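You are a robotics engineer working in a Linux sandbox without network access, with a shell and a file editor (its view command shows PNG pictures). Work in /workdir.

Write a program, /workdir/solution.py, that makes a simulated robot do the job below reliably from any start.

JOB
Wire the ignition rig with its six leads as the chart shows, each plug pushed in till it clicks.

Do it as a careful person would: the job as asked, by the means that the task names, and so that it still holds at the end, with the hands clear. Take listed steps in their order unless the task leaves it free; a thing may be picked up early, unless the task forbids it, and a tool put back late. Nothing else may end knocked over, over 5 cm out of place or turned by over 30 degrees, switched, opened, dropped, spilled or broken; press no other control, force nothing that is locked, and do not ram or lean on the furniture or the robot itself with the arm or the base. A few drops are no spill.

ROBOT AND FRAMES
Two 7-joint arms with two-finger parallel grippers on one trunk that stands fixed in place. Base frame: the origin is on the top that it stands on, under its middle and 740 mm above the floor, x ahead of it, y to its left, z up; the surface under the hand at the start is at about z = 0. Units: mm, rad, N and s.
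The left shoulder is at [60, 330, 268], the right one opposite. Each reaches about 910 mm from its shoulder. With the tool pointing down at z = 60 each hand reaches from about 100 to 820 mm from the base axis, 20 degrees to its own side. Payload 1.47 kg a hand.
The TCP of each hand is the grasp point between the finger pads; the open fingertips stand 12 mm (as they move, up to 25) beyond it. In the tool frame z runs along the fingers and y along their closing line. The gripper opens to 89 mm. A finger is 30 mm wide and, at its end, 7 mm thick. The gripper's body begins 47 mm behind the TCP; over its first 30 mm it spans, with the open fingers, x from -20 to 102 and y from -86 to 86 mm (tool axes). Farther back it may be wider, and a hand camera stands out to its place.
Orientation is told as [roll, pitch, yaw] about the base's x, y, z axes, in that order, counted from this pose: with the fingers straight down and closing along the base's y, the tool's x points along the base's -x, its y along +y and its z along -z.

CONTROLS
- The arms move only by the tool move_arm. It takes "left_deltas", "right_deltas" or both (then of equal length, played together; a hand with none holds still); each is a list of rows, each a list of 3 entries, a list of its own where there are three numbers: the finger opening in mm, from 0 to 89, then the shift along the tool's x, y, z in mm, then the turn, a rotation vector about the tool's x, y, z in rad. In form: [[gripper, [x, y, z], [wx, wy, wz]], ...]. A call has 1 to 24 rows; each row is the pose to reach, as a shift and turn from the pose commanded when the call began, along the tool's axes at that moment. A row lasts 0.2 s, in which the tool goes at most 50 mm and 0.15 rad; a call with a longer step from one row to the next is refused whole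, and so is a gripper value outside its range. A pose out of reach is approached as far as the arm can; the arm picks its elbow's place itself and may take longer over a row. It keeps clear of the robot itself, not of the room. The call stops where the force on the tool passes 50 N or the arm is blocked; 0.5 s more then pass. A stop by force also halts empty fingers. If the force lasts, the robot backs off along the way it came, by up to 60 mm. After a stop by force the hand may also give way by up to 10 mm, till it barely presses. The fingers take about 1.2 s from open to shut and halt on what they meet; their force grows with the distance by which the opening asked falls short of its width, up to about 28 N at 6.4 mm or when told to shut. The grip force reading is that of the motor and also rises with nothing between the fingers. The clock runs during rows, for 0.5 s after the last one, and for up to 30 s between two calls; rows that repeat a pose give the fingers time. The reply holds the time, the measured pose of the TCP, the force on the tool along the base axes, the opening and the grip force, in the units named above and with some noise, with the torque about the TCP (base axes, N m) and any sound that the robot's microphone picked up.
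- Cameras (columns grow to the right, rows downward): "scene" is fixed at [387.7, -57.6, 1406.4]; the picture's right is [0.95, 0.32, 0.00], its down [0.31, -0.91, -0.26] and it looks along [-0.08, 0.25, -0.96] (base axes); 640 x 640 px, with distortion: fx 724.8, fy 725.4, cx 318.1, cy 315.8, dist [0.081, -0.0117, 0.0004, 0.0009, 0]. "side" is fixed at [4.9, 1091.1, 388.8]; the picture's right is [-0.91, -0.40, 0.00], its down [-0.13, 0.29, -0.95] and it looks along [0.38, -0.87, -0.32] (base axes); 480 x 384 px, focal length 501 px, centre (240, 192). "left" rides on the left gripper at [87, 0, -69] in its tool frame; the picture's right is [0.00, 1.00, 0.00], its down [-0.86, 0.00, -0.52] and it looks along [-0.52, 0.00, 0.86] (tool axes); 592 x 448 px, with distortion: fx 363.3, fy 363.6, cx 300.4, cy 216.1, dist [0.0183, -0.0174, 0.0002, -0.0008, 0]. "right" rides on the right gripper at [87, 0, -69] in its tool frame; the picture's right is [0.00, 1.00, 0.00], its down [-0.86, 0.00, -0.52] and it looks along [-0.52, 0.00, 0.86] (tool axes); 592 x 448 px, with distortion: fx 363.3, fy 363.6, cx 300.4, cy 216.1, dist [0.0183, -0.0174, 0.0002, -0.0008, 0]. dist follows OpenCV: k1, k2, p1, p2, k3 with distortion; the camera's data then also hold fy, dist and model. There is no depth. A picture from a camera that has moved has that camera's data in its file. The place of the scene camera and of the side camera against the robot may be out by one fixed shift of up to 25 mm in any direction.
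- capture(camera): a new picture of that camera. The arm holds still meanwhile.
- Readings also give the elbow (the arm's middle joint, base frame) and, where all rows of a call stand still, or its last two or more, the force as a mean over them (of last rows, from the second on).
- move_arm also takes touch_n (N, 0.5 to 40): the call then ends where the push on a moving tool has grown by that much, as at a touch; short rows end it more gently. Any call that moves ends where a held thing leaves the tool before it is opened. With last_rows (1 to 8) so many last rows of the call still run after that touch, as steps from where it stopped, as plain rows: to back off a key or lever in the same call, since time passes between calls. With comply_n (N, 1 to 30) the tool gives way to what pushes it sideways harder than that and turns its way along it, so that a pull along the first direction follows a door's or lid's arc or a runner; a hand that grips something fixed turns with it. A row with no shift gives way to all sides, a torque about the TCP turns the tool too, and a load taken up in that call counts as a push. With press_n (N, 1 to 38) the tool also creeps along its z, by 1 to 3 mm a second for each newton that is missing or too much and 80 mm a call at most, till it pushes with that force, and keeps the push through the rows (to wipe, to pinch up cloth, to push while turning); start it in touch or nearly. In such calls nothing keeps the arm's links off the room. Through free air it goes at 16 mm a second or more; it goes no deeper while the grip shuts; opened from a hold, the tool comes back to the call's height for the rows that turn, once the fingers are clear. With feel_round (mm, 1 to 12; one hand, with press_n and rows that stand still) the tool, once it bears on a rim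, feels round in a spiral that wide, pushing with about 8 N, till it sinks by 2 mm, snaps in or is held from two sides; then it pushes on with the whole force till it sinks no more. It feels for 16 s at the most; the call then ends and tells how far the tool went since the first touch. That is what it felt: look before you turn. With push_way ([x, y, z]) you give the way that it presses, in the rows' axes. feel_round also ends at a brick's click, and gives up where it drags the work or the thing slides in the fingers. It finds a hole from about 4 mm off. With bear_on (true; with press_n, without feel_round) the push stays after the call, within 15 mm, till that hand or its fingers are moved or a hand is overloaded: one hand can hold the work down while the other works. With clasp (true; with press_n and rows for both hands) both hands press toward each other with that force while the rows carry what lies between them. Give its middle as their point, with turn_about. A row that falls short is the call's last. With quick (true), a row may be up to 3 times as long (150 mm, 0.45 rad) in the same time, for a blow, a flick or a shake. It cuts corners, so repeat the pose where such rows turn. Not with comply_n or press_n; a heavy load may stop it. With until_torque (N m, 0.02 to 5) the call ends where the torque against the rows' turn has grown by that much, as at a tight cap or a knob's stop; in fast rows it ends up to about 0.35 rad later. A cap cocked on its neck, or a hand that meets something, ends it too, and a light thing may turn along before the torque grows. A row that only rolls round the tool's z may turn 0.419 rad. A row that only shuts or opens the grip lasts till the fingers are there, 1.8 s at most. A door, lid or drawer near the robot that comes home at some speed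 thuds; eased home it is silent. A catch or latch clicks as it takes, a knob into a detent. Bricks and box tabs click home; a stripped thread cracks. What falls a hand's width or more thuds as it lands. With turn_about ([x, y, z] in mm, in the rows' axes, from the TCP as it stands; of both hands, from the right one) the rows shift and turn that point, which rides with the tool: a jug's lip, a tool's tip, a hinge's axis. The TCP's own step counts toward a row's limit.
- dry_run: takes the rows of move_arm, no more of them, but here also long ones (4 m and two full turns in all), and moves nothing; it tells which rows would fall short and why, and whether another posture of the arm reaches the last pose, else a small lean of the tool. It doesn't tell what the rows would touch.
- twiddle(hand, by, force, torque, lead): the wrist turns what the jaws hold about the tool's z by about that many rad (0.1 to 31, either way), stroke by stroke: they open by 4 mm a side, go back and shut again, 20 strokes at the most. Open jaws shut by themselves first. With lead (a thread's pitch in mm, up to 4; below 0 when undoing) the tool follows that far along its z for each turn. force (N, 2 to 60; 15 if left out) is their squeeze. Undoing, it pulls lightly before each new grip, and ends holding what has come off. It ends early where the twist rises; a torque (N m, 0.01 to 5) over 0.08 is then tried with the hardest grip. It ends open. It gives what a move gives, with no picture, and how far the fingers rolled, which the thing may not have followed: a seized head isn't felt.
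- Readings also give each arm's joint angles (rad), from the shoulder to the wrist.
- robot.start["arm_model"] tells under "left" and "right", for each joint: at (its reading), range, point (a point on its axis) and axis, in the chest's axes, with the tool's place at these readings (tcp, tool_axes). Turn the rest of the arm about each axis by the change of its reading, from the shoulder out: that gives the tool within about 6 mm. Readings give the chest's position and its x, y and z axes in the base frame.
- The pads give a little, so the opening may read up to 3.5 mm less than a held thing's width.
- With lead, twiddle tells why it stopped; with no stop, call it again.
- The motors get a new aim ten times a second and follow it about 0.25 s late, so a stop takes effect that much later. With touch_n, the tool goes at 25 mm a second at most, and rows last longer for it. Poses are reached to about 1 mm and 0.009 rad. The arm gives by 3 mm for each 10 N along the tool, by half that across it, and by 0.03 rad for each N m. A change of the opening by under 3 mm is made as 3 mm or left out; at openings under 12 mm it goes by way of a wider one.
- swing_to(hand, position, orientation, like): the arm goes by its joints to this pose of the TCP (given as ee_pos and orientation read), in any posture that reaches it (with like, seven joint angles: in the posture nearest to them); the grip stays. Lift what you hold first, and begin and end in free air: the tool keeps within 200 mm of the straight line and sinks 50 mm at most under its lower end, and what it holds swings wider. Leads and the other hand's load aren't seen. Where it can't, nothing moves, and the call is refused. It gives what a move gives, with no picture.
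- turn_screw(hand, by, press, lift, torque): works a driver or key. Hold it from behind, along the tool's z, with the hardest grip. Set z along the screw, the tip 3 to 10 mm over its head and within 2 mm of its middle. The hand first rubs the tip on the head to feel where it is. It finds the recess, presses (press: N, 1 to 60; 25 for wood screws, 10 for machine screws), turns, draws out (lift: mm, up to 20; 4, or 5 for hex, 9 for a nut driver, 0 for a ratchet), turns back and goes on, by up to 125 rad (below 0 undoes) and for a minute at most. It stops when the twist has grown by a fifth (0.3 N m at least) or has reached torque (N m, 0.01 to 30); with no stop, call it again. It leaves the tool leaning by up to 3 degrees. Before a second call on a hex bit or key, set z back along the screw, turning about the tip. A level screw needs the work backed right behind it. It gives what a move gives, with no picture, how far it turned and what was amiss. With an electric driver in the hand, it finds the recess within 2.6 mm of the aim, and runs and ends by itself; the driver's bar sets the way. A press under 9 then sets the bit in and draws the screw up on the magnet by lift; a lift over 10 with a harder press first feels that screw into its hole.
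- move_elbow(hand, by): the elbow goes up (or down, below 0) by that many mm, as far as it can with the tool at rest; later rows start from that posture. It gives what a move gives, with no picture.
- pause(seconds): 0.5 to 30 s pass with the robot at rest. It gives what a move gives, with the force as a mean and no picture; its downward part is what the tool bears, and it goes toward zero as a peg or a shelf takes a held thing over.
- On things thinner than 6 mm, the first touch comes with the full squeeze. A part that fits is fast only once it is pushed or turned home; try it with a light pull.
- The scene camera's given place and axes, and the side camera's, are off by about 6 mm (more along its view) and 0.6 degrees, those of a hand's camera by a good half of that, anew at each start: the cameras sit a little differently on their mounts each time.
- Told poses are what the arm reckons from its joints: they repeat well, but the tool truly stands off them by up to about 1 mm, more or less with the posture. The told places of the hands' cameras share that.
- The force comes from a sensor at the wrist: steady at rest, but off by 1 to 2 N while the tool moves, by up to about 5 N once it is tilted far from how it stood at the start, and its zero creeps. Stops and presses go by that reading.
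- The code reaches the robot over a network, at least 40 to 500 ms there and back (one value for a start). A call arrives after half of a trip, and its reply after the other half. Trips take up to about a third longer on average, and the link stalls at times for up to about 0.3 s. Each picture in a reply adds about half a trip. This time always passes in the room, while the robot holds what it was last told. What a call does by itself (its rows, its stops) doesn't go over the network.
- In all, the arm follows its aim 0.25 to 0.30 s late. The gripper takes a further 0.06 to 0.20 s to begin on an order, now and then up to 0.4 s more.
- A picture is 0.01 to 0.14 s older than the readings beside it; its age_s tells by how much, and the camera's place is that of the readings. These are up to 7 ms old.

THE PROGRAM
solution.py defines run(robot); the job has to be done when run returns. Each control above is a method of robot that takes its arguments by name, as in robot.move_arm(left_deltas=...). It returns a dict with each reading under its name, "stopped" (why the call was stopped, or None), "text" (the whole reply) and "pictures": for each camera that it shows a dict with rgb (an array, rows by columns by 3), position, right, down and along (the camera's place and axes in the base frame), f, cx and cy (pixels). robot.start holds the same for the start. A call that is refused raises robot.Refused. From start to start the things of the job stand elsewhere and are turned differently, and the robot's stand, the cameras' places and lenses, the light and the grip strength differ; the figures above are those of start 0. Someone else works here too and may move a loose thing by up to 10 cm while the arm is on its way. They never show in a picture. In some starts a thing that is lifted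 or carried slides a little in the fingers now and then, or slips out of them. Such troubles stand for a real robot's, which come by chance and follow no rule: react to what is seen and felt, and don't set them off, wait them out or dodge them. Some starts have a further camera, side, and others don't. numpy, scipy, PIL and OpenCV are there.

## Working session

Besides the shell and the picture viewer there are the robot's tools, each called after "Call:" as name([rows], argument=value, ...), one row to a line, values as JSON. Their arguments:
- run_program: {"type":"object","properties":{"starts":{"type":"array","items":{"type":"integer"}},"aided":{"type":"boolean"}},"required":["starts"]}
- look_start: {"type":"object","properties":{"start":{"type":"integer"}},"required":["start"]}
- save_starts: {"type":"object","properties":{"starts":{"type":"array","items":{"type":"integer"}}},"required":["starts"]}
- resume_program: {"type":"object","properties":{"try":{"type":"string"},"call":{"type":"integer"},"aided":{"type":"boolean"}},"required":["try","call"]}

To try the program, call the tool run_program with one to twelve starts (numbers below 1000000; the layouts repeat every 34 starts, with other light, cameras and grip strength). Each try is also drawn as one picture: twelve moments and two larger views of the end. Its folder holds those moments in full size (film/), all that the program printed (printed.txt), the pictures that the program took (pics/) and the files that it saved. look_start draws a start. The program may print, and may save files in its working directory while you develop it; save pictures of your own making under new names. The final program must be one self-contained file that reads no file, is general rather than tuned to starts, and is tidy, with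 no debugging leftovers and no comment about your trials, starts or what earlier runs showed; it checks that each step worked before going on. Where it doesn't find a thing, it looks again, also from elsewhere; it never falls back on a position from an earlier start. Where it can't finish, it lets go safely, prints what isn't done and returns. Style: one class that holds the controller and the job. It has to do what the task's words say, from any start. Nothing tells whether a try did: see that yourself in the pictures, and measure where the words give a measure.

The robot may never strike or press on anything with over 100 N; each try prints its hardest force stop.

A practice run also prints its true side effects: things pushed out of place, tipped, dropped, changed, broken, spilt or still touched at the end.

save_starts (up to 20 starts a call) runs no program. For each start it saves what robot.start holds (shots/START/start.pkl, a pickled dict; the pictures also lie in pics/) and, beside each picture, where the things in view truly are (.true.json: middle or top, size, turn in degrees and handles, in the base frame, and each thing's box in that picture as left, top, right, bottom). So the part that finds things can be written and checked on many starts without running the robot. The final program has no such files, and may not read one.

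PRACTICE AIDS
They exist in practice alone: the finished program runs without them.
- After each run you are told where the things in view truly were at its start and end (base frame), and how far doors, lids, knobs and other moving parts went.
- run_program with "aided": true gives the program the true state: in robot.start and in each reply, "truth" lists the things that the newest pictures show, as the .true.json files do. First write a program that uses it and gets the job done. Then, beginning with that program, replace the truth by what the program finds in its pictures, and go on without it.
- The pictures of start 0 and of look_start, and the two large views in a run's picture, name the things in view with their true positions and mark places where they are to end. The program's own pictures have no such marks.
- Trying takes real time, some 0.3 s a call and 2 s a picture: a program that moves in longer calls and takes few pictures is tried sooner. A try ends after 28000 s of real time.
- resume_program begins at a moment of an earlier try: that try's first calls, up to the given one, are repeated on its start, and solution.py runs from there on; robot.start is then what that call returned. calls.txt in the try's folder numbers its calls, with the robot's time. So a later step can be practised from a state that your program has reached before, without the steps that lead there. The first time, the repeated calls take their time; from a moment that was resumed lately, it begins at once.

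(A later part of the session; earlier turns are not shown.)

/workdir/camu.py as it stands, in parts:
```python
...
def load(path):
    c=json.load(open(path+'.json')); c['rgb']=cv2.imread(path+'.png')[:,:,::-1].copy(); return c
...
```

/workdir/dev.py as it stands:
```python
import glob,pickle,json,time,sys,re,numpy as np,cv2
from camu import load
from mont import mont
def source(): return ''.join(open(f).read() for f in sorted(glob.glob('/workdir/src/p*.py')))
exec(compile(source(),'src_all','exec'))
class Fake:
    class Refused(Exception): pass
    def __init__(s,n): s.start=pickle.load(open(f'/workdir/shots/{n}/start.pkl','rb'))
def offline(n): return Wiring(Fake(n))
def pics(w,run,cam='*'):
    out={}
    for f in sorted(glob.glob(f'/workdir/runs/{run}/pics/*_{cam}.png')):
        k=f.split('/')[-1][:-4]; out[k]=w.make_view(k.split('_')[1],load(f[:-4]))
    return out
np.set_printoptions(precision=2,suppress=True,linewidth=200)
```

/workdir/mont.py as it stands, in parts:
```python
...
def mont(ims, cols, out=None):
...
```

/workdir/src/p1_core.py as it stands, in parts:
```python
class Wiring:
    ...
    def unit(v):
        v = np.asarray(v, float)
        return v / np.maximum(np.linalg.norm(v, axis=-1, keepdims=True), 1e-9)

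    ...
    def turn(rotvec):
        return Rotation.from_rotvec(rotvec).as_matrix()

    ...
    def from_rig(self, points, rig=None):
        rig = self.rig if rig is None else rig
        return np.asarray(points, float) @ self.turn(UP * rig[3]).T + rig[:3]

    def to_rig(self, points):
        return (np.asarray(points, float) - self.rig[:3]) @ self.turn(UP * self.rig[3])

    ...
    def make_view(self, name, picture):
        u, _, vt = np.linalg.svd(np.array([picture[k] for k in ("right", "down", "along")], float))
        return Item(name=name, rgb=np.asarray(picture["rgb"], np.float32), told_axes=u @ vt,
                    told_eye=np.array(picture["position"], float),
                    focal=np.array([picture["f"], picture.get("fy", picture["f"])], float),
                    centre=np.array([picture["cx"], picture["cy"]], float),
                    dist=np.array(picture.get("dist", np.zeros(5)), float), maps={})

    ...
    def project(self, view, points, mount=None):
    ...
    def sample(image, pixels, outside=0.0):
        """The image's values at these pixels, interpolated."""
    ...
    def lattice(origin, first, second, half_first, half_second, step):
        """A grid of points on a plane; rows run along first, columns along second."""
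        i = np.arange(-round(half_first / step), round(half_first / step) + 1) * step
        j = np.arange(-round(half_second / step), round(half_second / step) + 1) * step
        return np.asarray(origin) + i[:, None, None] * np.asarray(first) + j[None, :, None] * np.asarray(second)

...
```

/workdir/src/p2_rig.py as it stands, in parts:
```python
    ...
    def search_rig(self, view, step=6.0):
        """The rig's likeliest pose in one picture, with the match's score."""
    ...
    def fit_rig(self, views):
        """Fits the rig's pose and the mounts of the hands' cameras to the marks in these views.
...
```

View /workdir/start0/pics/000_scene.png

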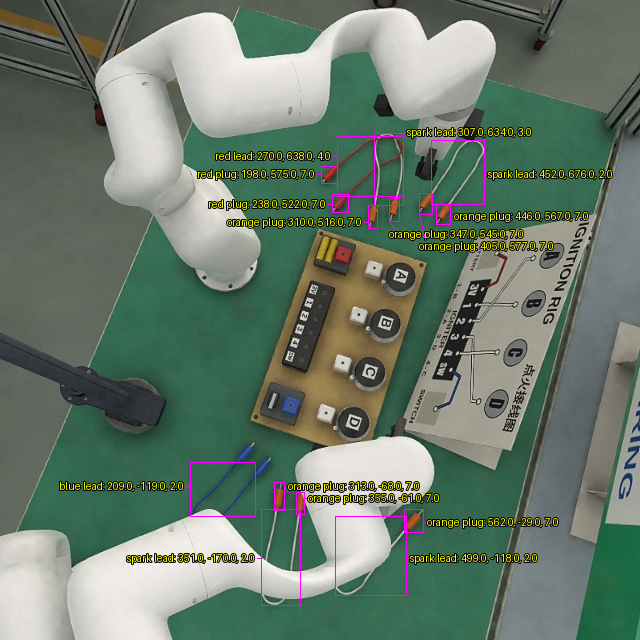

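View /workdir/start0/pics/000_side.png

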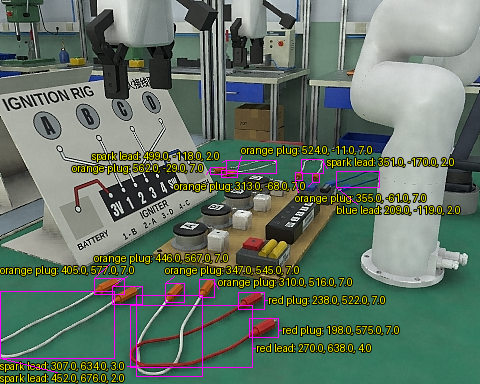

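```bash
cd /workdir; ls runs/005_start0 runs/005_start0/pics runs/005_start0/film; cat runs/005_start0/printed.txt | cut -c1-330 | head -80; cat t_plug.py; cat mont.py camu.py
```

```text
runs/005_start0:
calls.txt
cap_1.pkl
cap_10.pkl
cap_11.pkl
cap_12.pkl
cap_13.pkl
cap_2.pkl
cap_3.pkl
cap_4.pkl
cap_5.pkl
cap_6.pkl
cap_7.pkl
cap_8.pkl
cap_9.pkl
film
film.png
pics
printed.txt
solution.py

runs/005_start0/film:
00_0s.png
01_6s.png
02_6s.png
03_12s.png
04_17s.png
05_17s.png
06_23s.png
07_23s.png
08_29s.png
09_35s.png
10_35s.png
11_38s.png

runs/005_start0/pics:
000_left.json
000_left.png
000_right.json
000_right.png
000_scene.json
000_scene.png
000_side.json
000_side.png
005_right.json
005_right.png
008_right.json
008_right.png
011_right.json
011_right.png
013_right.json
013_right.png
016_right.json
016_right.png
019_right.json
019_right.png
020_left.json
020_left.png
022_right.json
022_right.png
025_right.json
025_right.png
026_left.json
026_left.png
032_right.json
032_right.png
033_left.json
033_left.png
034_side.json
034_side.png
front in tool [1.42748360e+00 2.42954921e-15 3.87232312e+01]
## swing_to real 6.7 t 6.3 stop None []
  at [419.8, 330.3, 260.2] [0.004, 0.799, 1.571] [-0.311, -0.188, -0.129, 2.271, 0.686, 1.489, -2.218]
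## swing_to real 3.2 t 8.5 stop None []
  at [354.6, -260.2, 200.3] [0.002, 0.304, -1.401] [-0.131, -0.536, 0.143, 2.621, 0.412, 1.14, -1.939]
## move_arm real 2.3 t 10.4 stop None []
  at [ 358.6 -112.1  117.4] err [ 0.  -0.4 -0.1] [-0.41  0.06  0.01] F [0.9, -0.8, -0.6] T [0.15, 0.11, 0.09] w 25.6 0.1 q [0.113, -0.035, 0.051, 2.63, 1.213, 1.058, -2.501]
## capture real 1.5 t None stop None ['right']
[('ora', [313.0, -68.0, 7.0], 90), ('ora', [355.0, -61.0, 7.0], 90), ('ora', [524.0, -11.0, 7.0], 90), ('ora', [562.0, -29.0, 7.0], 90)]
## move_arm real 1.5 t 11.9 stop None []
  at [358.2 -81.7  42.1] err [-0.4  0.  -0.4] [0.2  0.23 0.1 ] F [0.5, -1.2, -0.9] T [0.21, 0.09, 0.03] w 25.6 0.1 q [0.164, 0.251, 0.108, 2.56, 1.424, 0.946, -2.731]
## capture real 2.1 t None stop None ['right']
## move_arm real 1.5 t 13.6 stop None []
  at [358.4 -81.6  27.2] err [-0.2  0.1 -0.3] [ 0.21  0.17 -0.1 ] F [0.8, -1.3, -0.4] T [0.16, 0.11, 0.07] w 25.6 0.1 q [0.164, 0.305, 0.11, 2.545, 1.45, 0.934, -2.775]
## move_arm real 1.8 t 14.9 stop None []
  at [358.5 -81.5  27.3] err [-0.1  0.2 -0.2] [ 0.21  0.17 -0.1 ] F [0.9, -1.2, -0.4] T [0.2, 0.11, 0.07] w 12.8 27.4 q [0.164, 0.305, 0.11, 2.545, 1.45, 0.934, -2.775]
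## capture real 1.4 t None stop None ['right']
[('ora', [313.0, -68.0, 7.0], 90), ('ora', [355.0, -61.0, 7.0], 90), ('ora', [524.0, -11.0, 7.0], 90), ('ora', [562.0, -29.0, 7.0], 90)]
## move_arm real 3.3 t 16.8 stop None []
  at [358.3 -82.1 127.4] err [-0.3 -0.4 -0.1] [ 0.09  0.18 -0.06] F [0.8, -1.1, -1.0] T [0.2, 0.12, 0.08] w 12.8 28.1 q [0.154, -0.045, 0.103, 2.616, 1.276, 1.03, -2.457]
## capture real 1.6 t None stop None ['right']
[('ora', [308.0, -69.0, 7.0], 90), ('ora', [355.0, -62.0, 107.0], 90), ('ora', [524.0, -11.0, 7.0], 90), ('ora', [562.0, -29.0, 7.0], 90)]
## move_arm real 8.3 t 19.8 stop None []
  at [369.1  39.5 152.6] err [ 0.1 -0.3  0.1] [ 0.    0.   -0.07] F [0.1, 0.0, -0.4] T [0.01, 0.02, 0.01] w 13.2 28.0 q [0.283, 0.155, 0.611, 2.114, -0.112, 0.904, 0.087]
## capture real 1.7 t None stop None ['right']
[('ora', [302.0, -65.0, 11.0], 67), ('ora', [366.0, 36.0, 124.0], 35), ('ora', [524.0, -11.0, 7.0], 90), ('ora', [562.0, -29.0, 7.0], 90)]
## move_arm real 5.8 t 22.6 stop None []
  at [369.5  99.9  94.6] err [0.5 0.1 0.1] [ 0.19  0.12 -0.11] F [0.6, -1.5, 0.3] T [0.19, 0.03, -0.12] w 13.2 27.4 q [0.415, 0.749, 0.476, 1.484, 0.131, 1.393, 0.798]
## capture real 3.7 t None stop None ['right']
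[('ora', [291.0, -20.0, 9.0], 79), ('ora', [349.0, 100.0, 74.0], 0), ('ora', [524.0, -11.0, 7.0], 90), ('ora', [562.0, -29.0, 7.0], 90)]
## capture real 2.0 t None stop None ['left']
## move_arm real 3.9 t 24.8 stop None []
  at [369.3  99.7  85. ] err [ 0.3 -0.1  0.5] [ 0.19  0.12 -0.1 ] F [1.0, -1.1, 0.8] T [0.25, 0.06, -0.17] w 13.2 27.9 q [0.4, 0.77, 0.501, 1.491, 0.11, 1.372, 0.805]
   > ["right joints allow a turn about the tool's z of: [2.443, -4.538]"]
## capture real 1.6 t None stop None ['right']
## move_arm real 9.2 t 29.4 stop stopped in row 4 (right hand): it sank and bears again, or is held from two sides; the commanded pose is now the measured one []
time: 29.4
left_ee_pos: [419.8, 330.3, 260.1]
left_orientation: [0.006, 0.799, 1.571]
left_wrist_force: [0.9, 0.3, 0.0]
left_mean force: [0.91, 0.14, 0.12]
left_wrist_torque: [-0.03, 0.1, -0.1]
left_gripper_width: 88.8
left_grasp_force: 0.0
left_joint angles: [-0.311, -0.188, -0.129, 2.271, 0.686, 1.489, -2.218]
left_elbow: [54.0, 335.1, 565.8]
right_ee_pos: [371.2, 101.0, 68.1]
right_orientation: [0.012, -0.757, -3.127]
right_wrist_force: [0.8, -2.0, 1.6]
right_mean force: [1.23, -2.34, 13.71]
right_wrist_torque: [0.27, 0.06, -0.22]
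right_gripper_width: 13.2
right_grasp_force: 27.1
right_joint angles: [0.415, 0.935, 0.496, 1.299, 0.127, 1.532, 0.78]
right_elbow: [291.0, -200.9, 404.9]
right joints allow a turn about the tool's z of: [2.443, -4.363]
the right tool went since the first touch: [1.5, 0.9, -14.4]
chest position: [0.1, 0.2, 267.9]
chest axes: [[1.0, 0.0, 0.0], [0.0, 1.0, 0.0], [0.0, 0.0, 1.0]]
heard: snap
stopped in row 4 (right hand): it sank and bears again, or is held from two sides; the commanded pose is now the measured one
goal [369.04140686  99.8         72.53898497]
## capture real 2.6 t None stop None ['right']
[('ora', [291.0, -20.0, 9.0], 78), ('ora', [349.0, 100.0, 52.0], 0), ('ora', [524.0, -11.0, 7.0], 90), ('ora', [562.0, -29.0, 7.0], 90)]
## capture real 1.4 t None stop None ['left']
## move_arm real 2.3 t 31.6 stop None []
  at [371.2 101.   68. ] err [ 0.   0.  -0.1] [0. 0. 0.] F [0.6, -2.0, 0.4] T [0.22, 0.02, -0.2] w 24.0 0.1 q [0.415, 0.935, 0.496, 1.299, 0.127, 1.532, 0.78]
## move_arm real 1.8 t 33.3 stop None []
  at [411.  100.6  98. ] err [-0.2 -0.4 -0.1] [ 0.   -0.06 -0.06] F [0.9, -2.0, 0.5] T [0.22, 0.05, -0.21] w 24.0 0.1 q [0.438, 1.021, 0.478, 1.033, 0.108, 1.712, 0.787]
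## move_arm real 1.5 t 34.9 stop None []
  at [410.9 101.1 218.1] err [-0.3  0.1  0. ] [ 0.   -0.06 -0.06] F [0.8, -2.2, 0.2] T [0.25, 0.07, -0.22] w 24.0 0.1 q [0.471, 0.965, 0.499, 0.785, 0.152, 1.986, 0.89]
## move_arm real 3.4 t 37.5 stop None []
  at [ 2.996e+02 -2.000e-01  2.596e+02] err [-0.4 -0.2 -0.4] [0.11 0.   0.07] F [0.1, 1.2, -0.7] T [-0.16, -0.03, -0.07] w 88.8 0.1 q [0.408, -0.468, 0.625, 2.409, -0.087, 0.902, 1.056]
## capture real 1.7 t None stop None ['right']
[('ora', [291.0, -20.0, 9.0], 77), ('ora', [349.0, 100.0, 52.0], 0), ('ora', [524.0, -11.0, 7.0], 90), ('ora', [562.0, -29.0, 7.0], 90)]
## capture real 1.4 t None stop None ['left']
## capture real 1.7 t None stop None ['side']
[('ora', [291.0, -20.0, 9.0], 77), ('ora', [349.0, 100.0, 52.0], 0), ('ora', [524.0, -11.0, 7.0], 90), ('ora', [562.0, -29.0, 7.0], 90)]
from dev import *
def centre(p): return p.front+p.axis*(PIN_LENGTH[p.colour]-BOOT_END)/2
for s in (5,16,31,10):
    w=offline(s); P=pics(w,f'006_start{s}'); V=[v for k,v in P.items() if v.name in HANDS and not k.startswith('000')]
    w.rig=w.search_rig(V[0])[1]; w.fit_rig(V)
    T=[t for f in glob.glob(f'shots/{s}/pics/*.true.json') for t in json.load(open(f))['things'] if 'plug' in t['name']]
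    for VV in (V[5:8],V[9:12],V[:2]+V[4:5]):
      for c in ('orange','red','blue'):
        t=time.time(); F=w.find_plugs(VV,c); t=time.time()-t
        for p in F:
            d=min((centre(p)-x['centre'] for x in T),key=np.linalg.norm)
            print(s,c,centre(p).round(1),d.round(1),'pitch %.1f'%np.degrees(np.arcsin(-p.axis[2])),p.views,round(p.support,2),round(t,1))
import sys, cv2, numpy as np
def mont(ims, cols, out=None):
    h=max(i.shape[0] for i in ims); w=max(i.shape[1] for i in ims)
    rows=(len(ims)+cols-1)//cols
    M=np.zeros((rows*h,cols*w,3),np.uint8)
    for k,i in enumerate(ims):
        if i.ndim==2: i=cv2.cvtColor(i,cv2.COLOR_GRAY2BGR)
        M[k//cols*h:k//cols*h+i.shape[0],k%cols*w:k%cols*w+i.shape[1]]=i
    if out: cv2.imwrite(out,M)
    return M
import json, cv2, numpy as np
def load(path):
    c=json.load(open(path+'.json')); c['rgb']=cv2.imread(path+'.png')[:,:,::-1].copy(); return c
def K(c): return np.array([[c['f'],0,c['cx']],[0,c.get('fy',c['f']),c['cy']],[0,0,1.]])
def D(c): return np.array(c.get('dist',[0,0,0,0,0]),float)
def Rc(c):
    R=np.array([c['right'],c['down'],c['along']],float); u,_,v=np.linalg.svd(R); return u@v
def proj(c,P):
    P=(np.asarray(P,float).reshape(-1,3)-c['position'])@Rc(c).T
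    return cv2.projectPoints(P,np.zeros(3),np.zeros(3),K(c),D(c))[0].reshape(-1,2)
def ray(c,uv):
    n=cv2.undistortPoints(np.asarray(uv,float).reshape(-1,1,2),K(c),D(c)).reshape(-1,2)
    d=np.c_[n,np.ones(len(n))]@Rc(c); return d/np.linalg.norm(d,axis=1)[:,None]
def onplane(c,uv,z):
    d=ray(c,uv); o=np.array(c['position']); return o+d*((z-o[2])/d[:,2])[:,None]
def tri(obs):
    A=np.zeros((3,3)); b=np.zeros(3)
    for c,uv in obs:
        d=ray(c,uv)[0]; M=np.eye(3)-np.outer(d,d); A+=M; b+=M@np.array(c['position'])
    X=np.linalg.solve(A,b); return X,[np.round(proj(c,X)[0]-uv,1) for c,uv in obs]
```

```bash
cd /workdir; python -c "
from mont import mont; import cv2
P='runs/005_start0/pics/'
mont([cv2.imread(P+f+'.png') for f in ['011_right','013_right','019_right','020_left','032_right','033_left']],3,'v/a.png')"; cat runs/005_start0/solution.py | sed -n '/^def run/,$p'
```

```text
def run(robot):
    b=Bot(robot); h='right'
    th=np.radians(35); az=np.arctan2(.985,-.17); a=np.array([np.cos(az),np.sin(az),0])
    c=np.array([355,-61,6.5]); front=c+11.5*a
    R=tool(az,np.pi/2-th)
    corner=front-20.5*a; corner[2]=.8
    p=corner-R@[-15,0,25.2]
    f_t=R.T@(front-p); print('front in tool',f_t)
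    def T(r): print([(t['name'][:3],t['centre'],t.get('tilt')) for t in r['truth'] if 'plug' in t['name'] and t['centre'][1]<300])
    b.swing('left',[420,330,260],tool(-np.pi/2,0.8))
    b.swing(h,[355,-260,200],tool(az,0.3))
    b.go(h,p+[0,-30,90],R,g=26); T(b.snap(h))
    b.go(h,p+[0,0,15]); b.snap(h)
    b.go(h,p,step=5,touch_n=4)
    b.go(h,g=0); T(b.snap(h))
    b.go(h,p+[0,0,100],step=20); T(b.snap(h))
    R2=tool(0,-th)
    S=np.array([348,99.8,40.])
    p2=S-R2@f_t
    b.go(h,p2+[0,-60,80],tool(az/2,0),step=20); T(b.snap(h))
    b.go(h,p2+[0,0,22],R2,step=20); T(b.snap(h)); b.snap('left')
    r=b.go(h,p2+[0,0,12],step=2,touch_n=3); extra(r); b.snap(h)
    z=R2.T@[0,0,-1]
    r=b.call('move_arm',right_deltas=[[0,[0,0,0],[0,0,0]]]*4,press_n=25,feel_round=4,push_way=z.tolist()); print(r['text']); b.cmd[h]=pose_of(r,h); print('goal',p2)
    T(b.snap(h)); b.snap('left')
    b.go(h,g=24,hold=2); b.go(h,b.cmd[h][0]+[40,0,30],step=10); b.go(h,b.cmd[h][0]+[0,0,120]); 
    b.go(h,[300,0,260],tool(0,.4),g=89); T(b.snap(h)); b.snap('left'); T(b.snap('side'))
```

View /workdir/v/a.png

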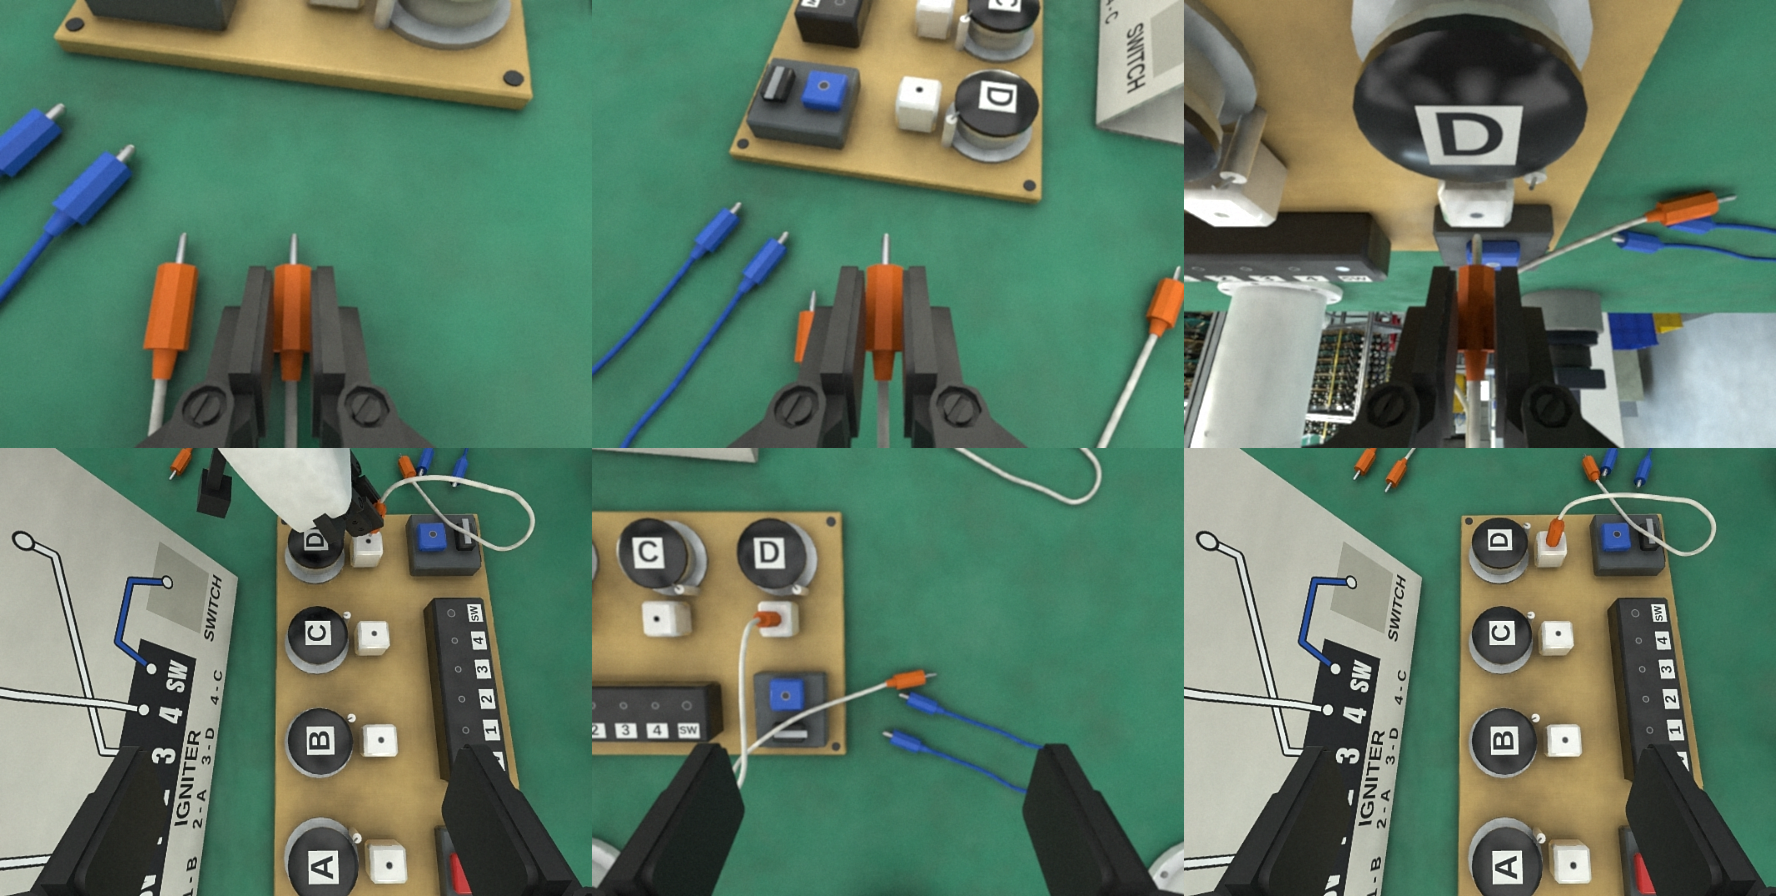

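```bash
cd /workdir; cat > t_ch.py <<'E'
from dev import *
ims=[]
for s in (5,16,31,10):
    w=offline(s); P=pics(w,f'006_start{s}'); V=[v for k,v in P.items() if v.name in HANDS and not k.startswith('000')]
    w.rig=w.search_rig(V[0])[1]; w.fit_rig(V); print(s,w.rig,[ (i,w.to_rig(v.told_eye).round()) for i,v in enumerate(V)])
    ims+= [V[8].rgb[...,::-1].astype(np.uint8)]
    pickle.dump((w.rig,w.mount),open(f'v/fit{s}.pkl','wb'))
mont(ims,2,'v/a.png')
m=w.robot.start['arm_model']['left']
for k in m: print(k,np.array(m[k]))
E
python t_ch.py
```

```text
5 [409.65 155.    -0.54  -0.79] [(0, array([-52.,  82., 401.])), (1, array([-28., -31., 301.])), (2, array([-65.,  -0., 230.])), (3, array([-135.,   70.,  231.])), (4, array([-165.,  106.,  300.])), (5, array([-434.,  316.,  330.])), (6, array([-332.,  355.,  330.])), (7, array([-232.,  288.,  330.])), (8, array([-135.,   -2.,  361.])), (9, array([ 187., -125.,  331.])), (10, array([ 81., -70., 331.])), (11, array([ -17., -119.,  331.])), (12, array([-62., -84., 300.]))]
16 [ 409.89 -154.73    0.37    0.79] [(0, array([-51., -81., 400.])), (1, array([-27.,  31., 300.])), (2, array([-64.,   1., 230.])), (3, array([-135.,  -70.,  230.])), (4, array([-165., -105.,  300.])), (5, array([-434., -316.,  330.])), (6, array([-332., -355.,  330.])), (7, array([-232., -288.,  329.])), (8, array([-135.,    2.,  360.])), (9, array([185., 125., 330.])), (10, array([ 79.,  69., 330.])), (11, array([-18., 118., 330.])), (12, array([-63.,  83., 299.]))]
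31 [330.06 250.43   0.12   0.  ] [(0, array([101.,  -0., 401.])), (1, array([ 38., -97., 300.])), (2, array([ 33., -50., 230.])), (3, array([ 34.,  49., 230.])), (4, array([ 38.,  97., 300.])), (5, array([ -3., 435., 330.])), (6, array([ 95., 390., 330.])), (7, array([120., 273., 330.])), (8, array([-17.,  -1., 361.])), (9, array([ 122., -315.,  330.])), (10, array([  87., -200.,  330.])), (11, array([ -16., -165.,  330.])), (12, array([ -24., -109.,  300.]))]
10 [410.61 155.17  -0.66  -0.79] [(0, array([-53.,  82., 401.])), (1, array([-29., -31., 301.])), (2, array([-65.,  -1., 231.])), (3, array([-136.,   69.,  231.])), (4, array([-166.,  105.,  301.])), (5, array([-434.,  315.,  331.])), (6, array([-332.,  354.,  331.])), (7, array([-233.,  288.,  331.])), (8, array([-135.,   -3.,  361.])), (9, array([ 185., -125.,  331.])), (10, array([ 80., -69., 331.])), (11, array([ -18., -118.,  331.])), (12, array([-63., -84., 300.]))]
at [-0.62 -0.51  0.07  2.13  0.03  1.52  2.58]
range [[-3.05  3.05]
 [-2.02  2.06]
 [-3.05  3.05]
 [-0.05  3.16]
 [-3.05  3.05]
 [-1.66  3.11]
 [-3.05  3.05]]
point [[ 60.  330.    0. ]
 [ 60.  330.    0. ]
 [-56.6 247.  255.7]
 [-17.2 270.5 281.3]
 [277.7 451.9 340.3]
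 [277.7 451.9 340.3]
 [342.2 492.2 243.4]]
axis [[ 0.    0.   -1.  ]
 [-0.58  0.81  0.  ]
 [ 0.4   0.28 -0.87]
 [-0.53  0.85  0.03]
 [-0.85 -0.53  0.05]
 [-0.53  0.85 -0.  ]
 [-0.    0.    1.  ]]
slides [False False False False False False False]
tcp [342.3 492.1  93.6]
tool_axes [[-1. -0. -0.]
 [-0.  1. -0.]
 [ 0. -0. -1.]]
```

View /workdir/v/a.png

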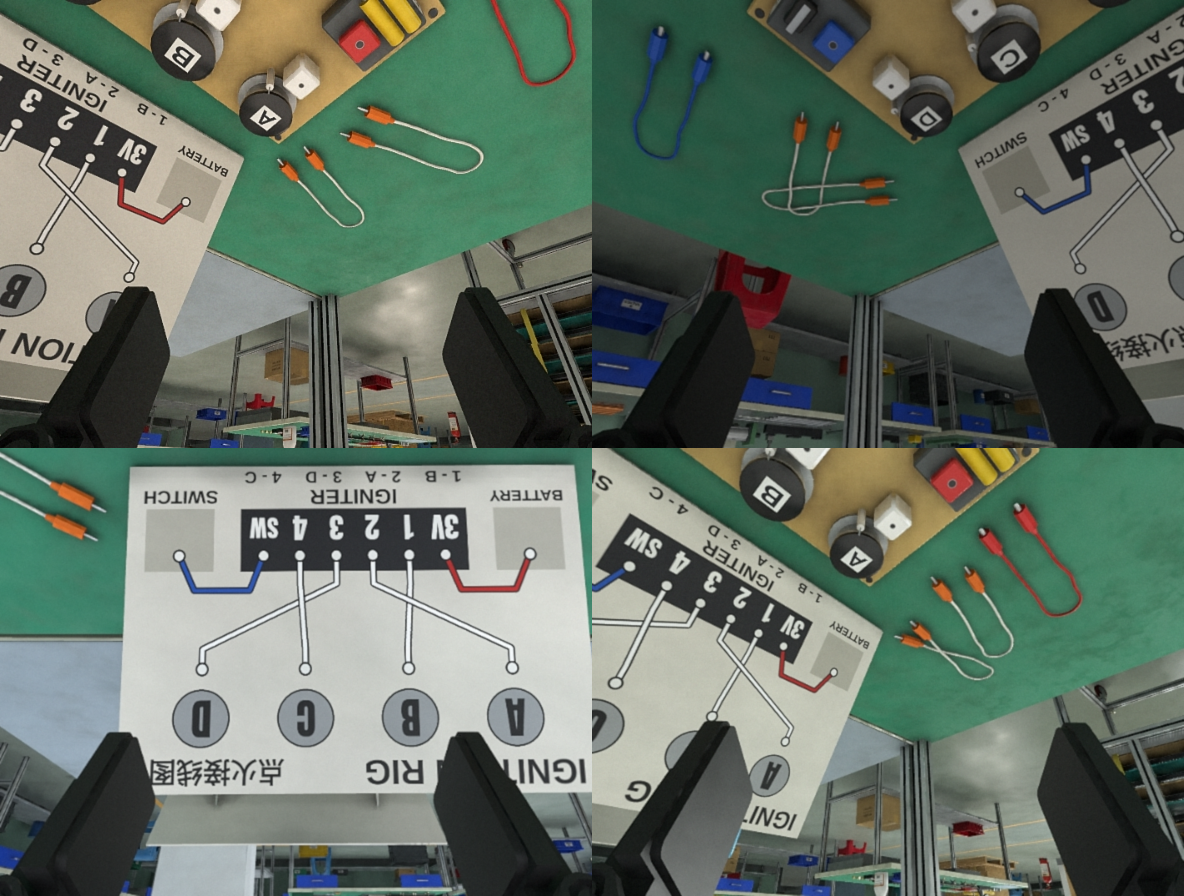

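```bash
cd /workdir; cat > t_ch.py <<'E'
from dev import *
s=31
w=offline(s); P=pics(w,f'006_start{s}'); V=[v for k,v in P.items() if v.name in HANDS and not k.startswith('000')]
w.rig,w.mount=pickle.load(open(f'v/fit{s}.pkl','rb'))
# plane sweep: plane X = x0 + z*cot
best=[]
def plane(x0,lean,yaw,step=2,hw=200,s0=150,hs=130):
    up=np.array([np.sin(lean),0,np.cos(lean)])@w.turn(UP*yaw).T; side=np.array([0,-1,0.])@w.turn(UP*yaw).T
    return w.from_rig(w.lattice(np.array([x0,0,0])+s0*up,-up,side,hs,hw,step))
def cost(x):
    pts=plane(*x,step=3); a=w.sample(cv2.GaussianBlur(V[8].rgb[...,1],(0,0),1.5),w.project(V[8],pts),np.nan); t=0
    for v in (V[0],V[1],V[4],V[12]):
        b=w.sample(cv2.GaussianBlur(v.rgb[...,1],(0,0),1.5),w.project(v,pts),np.nan); m=~np.isnan(a+b)
        if m.sum()>500: t+=np.corrcoef(a[m],b[m])[0,1]
    return -t
for x0 in range(130,230,8):
    for lean in np.radians(range(20,60,4)): best.append((cost((x0,lean,0)),x0,lean))
best.sort(); print(best[:3])
from scipy.optimize import minimize
r=minimize(lambda x:cost(x*[1,.01,.01]),[best[0][1],best[0][2]*100,0],method='Nelder-Mead'); x=r.x*[1,.01,.01]; print(x[0],np.degrees(x[1:]),r.fun)
pts=plane(*x,step=.5,hw=260,s0=160,hs=180)
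im=w.sample(V[8].rgb,w.project(V[8],pts))[...,::-1].astype(np.uint8).copy()
cv2.imwrite('v/a.png',im); print(im.shape)
E
python t_ch.py
```

```text
[(np.float64(-3.8636073058343268), 154, np.float64(0.4886921905584123)), (np.float64(-3.831709549039615), 146, np.float64(0.6283185307179586)), (np.float64(-3.8232917341072845), 154, np.float64(0.5585053606381855))]
151.64090989014517 [31.53 -0.  ] -3.8996074165816577
(721, 1041, 3)
```

View /workdir/v/a.png

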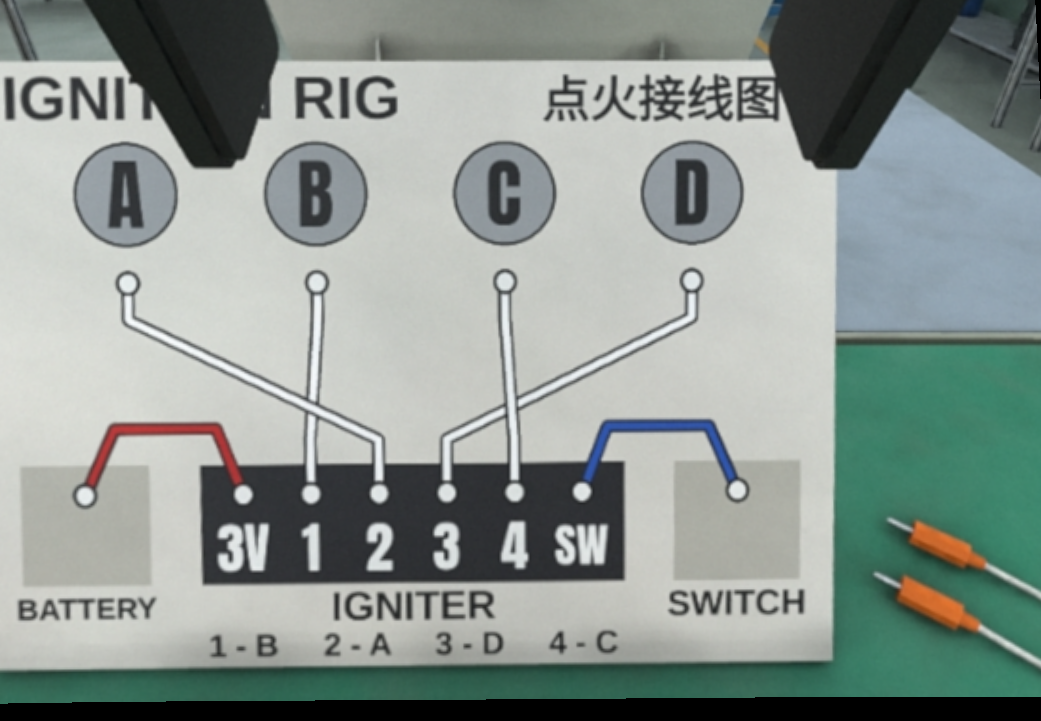

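```bash
cd /workdir; python - <<'E'
from dev import *
import os
ims=[];info=[]
for s in range(34):
    w=offline(s)
    for c in ('scene','side'):
        if c in w.robot.start['pictures']:
            v=w.make_view(c,w.robot.start['pictures'][c]); p=w.project(v,np.array([[0,0,0],[0,0,300.]]))
            h,wd=v.rgb.shape[:2]
            if 30<p[0,0]<wd-30 and 30<p[0,1]<h-10: info.append((s,c,v.told_eye.round(),p.round()))
for i in info: print(i[0],i[1],i[2],i[3].ravel())
E
```

```text
0 scene [ 388.  -58. 1406.] [137. 419.  89. 394.]
0 side [   5. 1091.  389.] [449. 215. 470.  71.]
1 scene [  87.   84. 1044.] [347. 584. 360. 620.]
2 scene [  28.  203. 1102.] [429. 526. 472. 543.]
3 scene [ 763.  507. 1342.] [341. 109. 346.  -8.]
3 side [ 436. 1028.  464.] [422. 204. 442.  75.]
4 scene [ 310.  458. 1025.] [573. 283. 676. 222.]
4 side [ 696. 1005.  352.] [398. 192. 411.  68.]
5 scene [ 407.  324. 1061.] [490. 196. 557. 130.]
6 scene [ 644. -312. 1035.] [331. 162. 336.  58.]
6 side [ 756. -969.  386.] [102. 174.  89.  61.]
7 scene [ 401.  247. 1086.] [ 77. 245. -22. 222.]
7 side [719. 934. 540.] [394. 161. 415.  40.]
8 scene [ 195. 1190.  338.] [578. 339. 598. 124.]
8 side [-946. 1283.  714.] [367. 232. 375. 141.]
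9 scene [ 621.  372. 1046.] [250. 113. 227.  -7.]
9 side [ 528. 1049.  427.] [425. 204. 442.  75.]
10 side [ 621. 1021.  510.] [428. 184. 450.  53.]
11 scene [  55.  -94. 1010.] [268. 503. 246. 521.]
12 scene [ 595.   54. 1052.] [ 94. 298.  16. 221.]
12 side [   3. 1076.  468.] [447. 196. 475.  65.]
13 scene [ 341.   50. 1084.] [143. 486.  73. 521.]
13 side [ 655. 1071.  335.] [425. 211. 437.  79.]
14 scene [ 206.  -77. 1038.] [193. 543. 141. 557.]
14 side [739. 966. 428.] [368. 169. 381.  55.]
15 scene [-159. -133.  889.] [221. 548. 179. 493.]
15 side [  552. -1047.   376.] [ 38. 199.  20.  59.]
16 scene [ 437. -209. 1069.] [371. 159. 391.  76.]
16 side [  638. -1000.   422.] [ 91. 177.  75.  58.]
18 scene [  75.  -35. 1049.] [265. 584. 243. 591.]
18 side [-682. 1540.  719.] [370. 223. 379. 136.]
19 scene [ 209.   32. 1062.] [244. 560. 212. 602.]
19 side [ 681. 1015.  412.] [409. 186. 425.  61.]
20 scene [ 338.  -78. 1098.] [471. 273. 529. 244.]
20 side [  623. -1038.   460.] [ 91. 173.  74.  54.]
21 scene [ 418.  471. 1423.] [296. 131. 290.  53.]
22 scene [ 445. -280. 1090.] [232. 155. 201.  65.]
23 scene [ 226. -556. 1391.] [133. 312.  87. 253.]
24 scene [ 539.  390. 1039.] [447. 118. 494.   2.]
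24 side [ 551. 1055.  355.] [430. 204. 445.  70.]
25 scene [ 575. -409. 1061.] [227. 170. 199.  59.]
26 scene [ 164.  313. 1048.] [508. 529. 589. 551.]
26 side [ 679. 1018.  311.] [423. 191. 436.  53.]
27 scene [ 626. -283. 1074.] [367. 160. 383.  60.]
27 side [  619. -1061.   424.] [ 77. 182.  61.  51.]
28 scene [ 299.  114. 1106.] [156. 491.  92. 519.]
28 side [  44. 1186.  322.] [425. 215. 437.  75.]
29 scene [ 260.   66. 1082.] [235. 554. 200. 608.]
30 scene [ 319.  257. 1067.] [483. 529. 553. 599.]
30 side [ 598. 1040.  380.] [423. 195. 439.  66.]
31 scene [  47.   29. 1016.] [313. 608. 311. 629.]
31 side [ 104. 1050.  535.] [364. 171. 384.  50.]
32 scene [ 197.  454. 1452.] [518. 213. 569. 162.]
32 side [-883. 1352.  758.] [364. 229. 373. 141.]
33 scene [ 361. -310. 1091.] [189. 187. 143. 111.]
33 side [ 772. -961.  476.] [106. 164.  90.  49.]
```

```bash
cd /workdir; cat > t_mast.py <<'E'
from dev import *
ims=[]
for s,c in ((8,'scene'),(7,'side'),(18,'side'),(20,'side'),(0,'scene'),(21,'scene')):
    w=offline(s); v=w.make_view(c,w.robot.start['pictures'][c]); im=v.rgb[...,::-1].astype(np.uint8)
    p0=w.project(v,np.array([-30,0,200.])); k=2.5
    M=np.array([[k,0,280-k*p0[0]],[0,k,280-k*p0[1]]]); im=cv2.warpAffine(im,M,(560,560),flags=cv2.INTER_CUBIC)
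    for x in (-200,-100,0,100):
        for z in (0,100,200,300,400,500):
            p=w.project(v,np.array([x,0,z]))*k+M[:,2]; cv2.circle(im,tuple(np.int32(p)),2,(0,0,255) if x==0 else (0,255,255),-1)
    ims.append(im)
mont(ims,3,'v/a.png')
E
python t_mast.py
```

```text
(no output)
```

View /workdir/v/a.png

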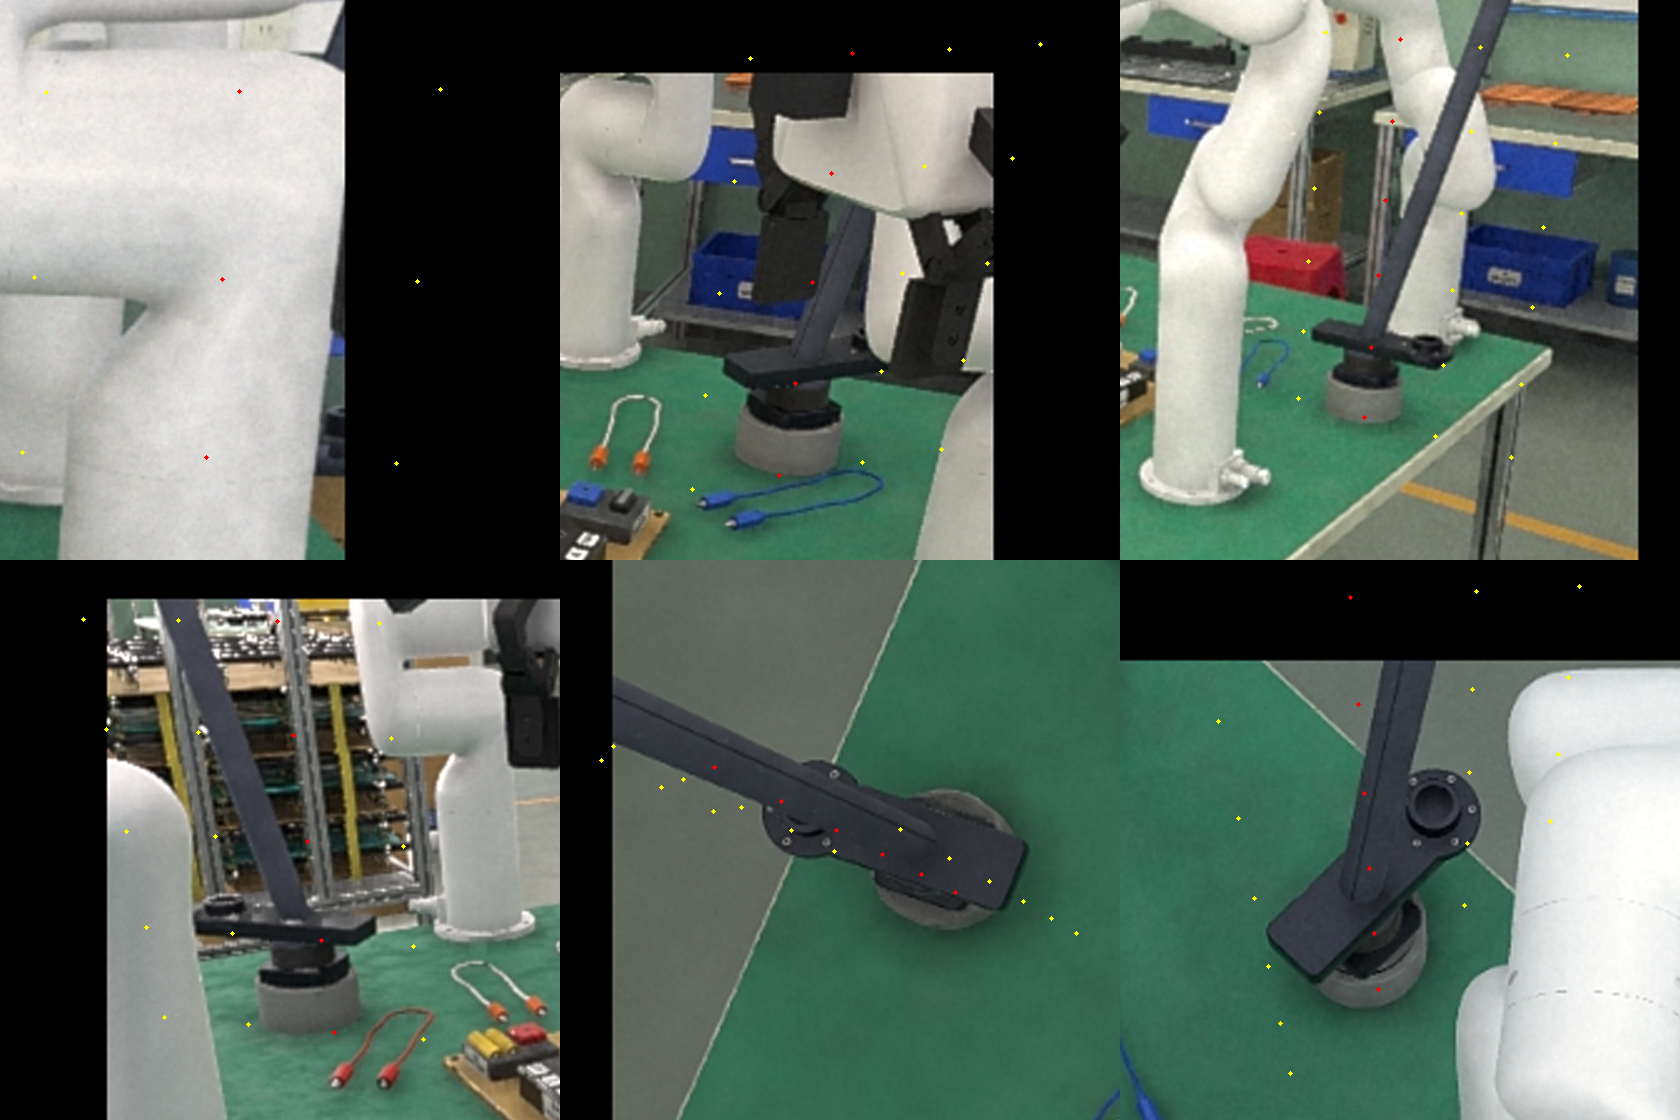

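```bash
cd /workdir; cat > t_f.py <<'E'
from dev import *
w=offline(0); P=pics(w,'005_start0','right'); ims=[]
for k in ('008_right','013_right'):
    v=P[k]
    al=np.array([-.52,0,.86]); dn=np.array([-.86,0,-.52]); A=w.unit(np.array([[0,1,0],dn,al])); R=v.told_axes.T@A; p=v.told_eye-R@CAMERA_IN_TOOL
    pts=w.lattice([15,0,0],[0,0,-1],[0,1,0],45,60,.16)
    im=np.uint8(np.clip((w.sample(v.rgb,w.project(v,pts@R.T+p))/255)**.6*255,0,255))[...,::-1].copy()
    for z in range(-40,41,10): cv2.line(im,(0,int((45-z)/.16)),(750,int((45-z)/.16)),(0,255,255),1); cv2.putText(im,str(z),(0,int((45-z)/.16)),0,.5,(0,0,255))
    for y in range(-50,51,10): cv2.line(im,(int((60+y)/.16),0),(int((60+y)/.16),600),(0,255,255),1); cv2.putText(im,str(y),(int((60+y)/.16),12),0,.5,(0,0,255))
    ims.append(im)
mont(ims,2,'v/a.png')
E
python t_f.py
```

```text
(no output)
```

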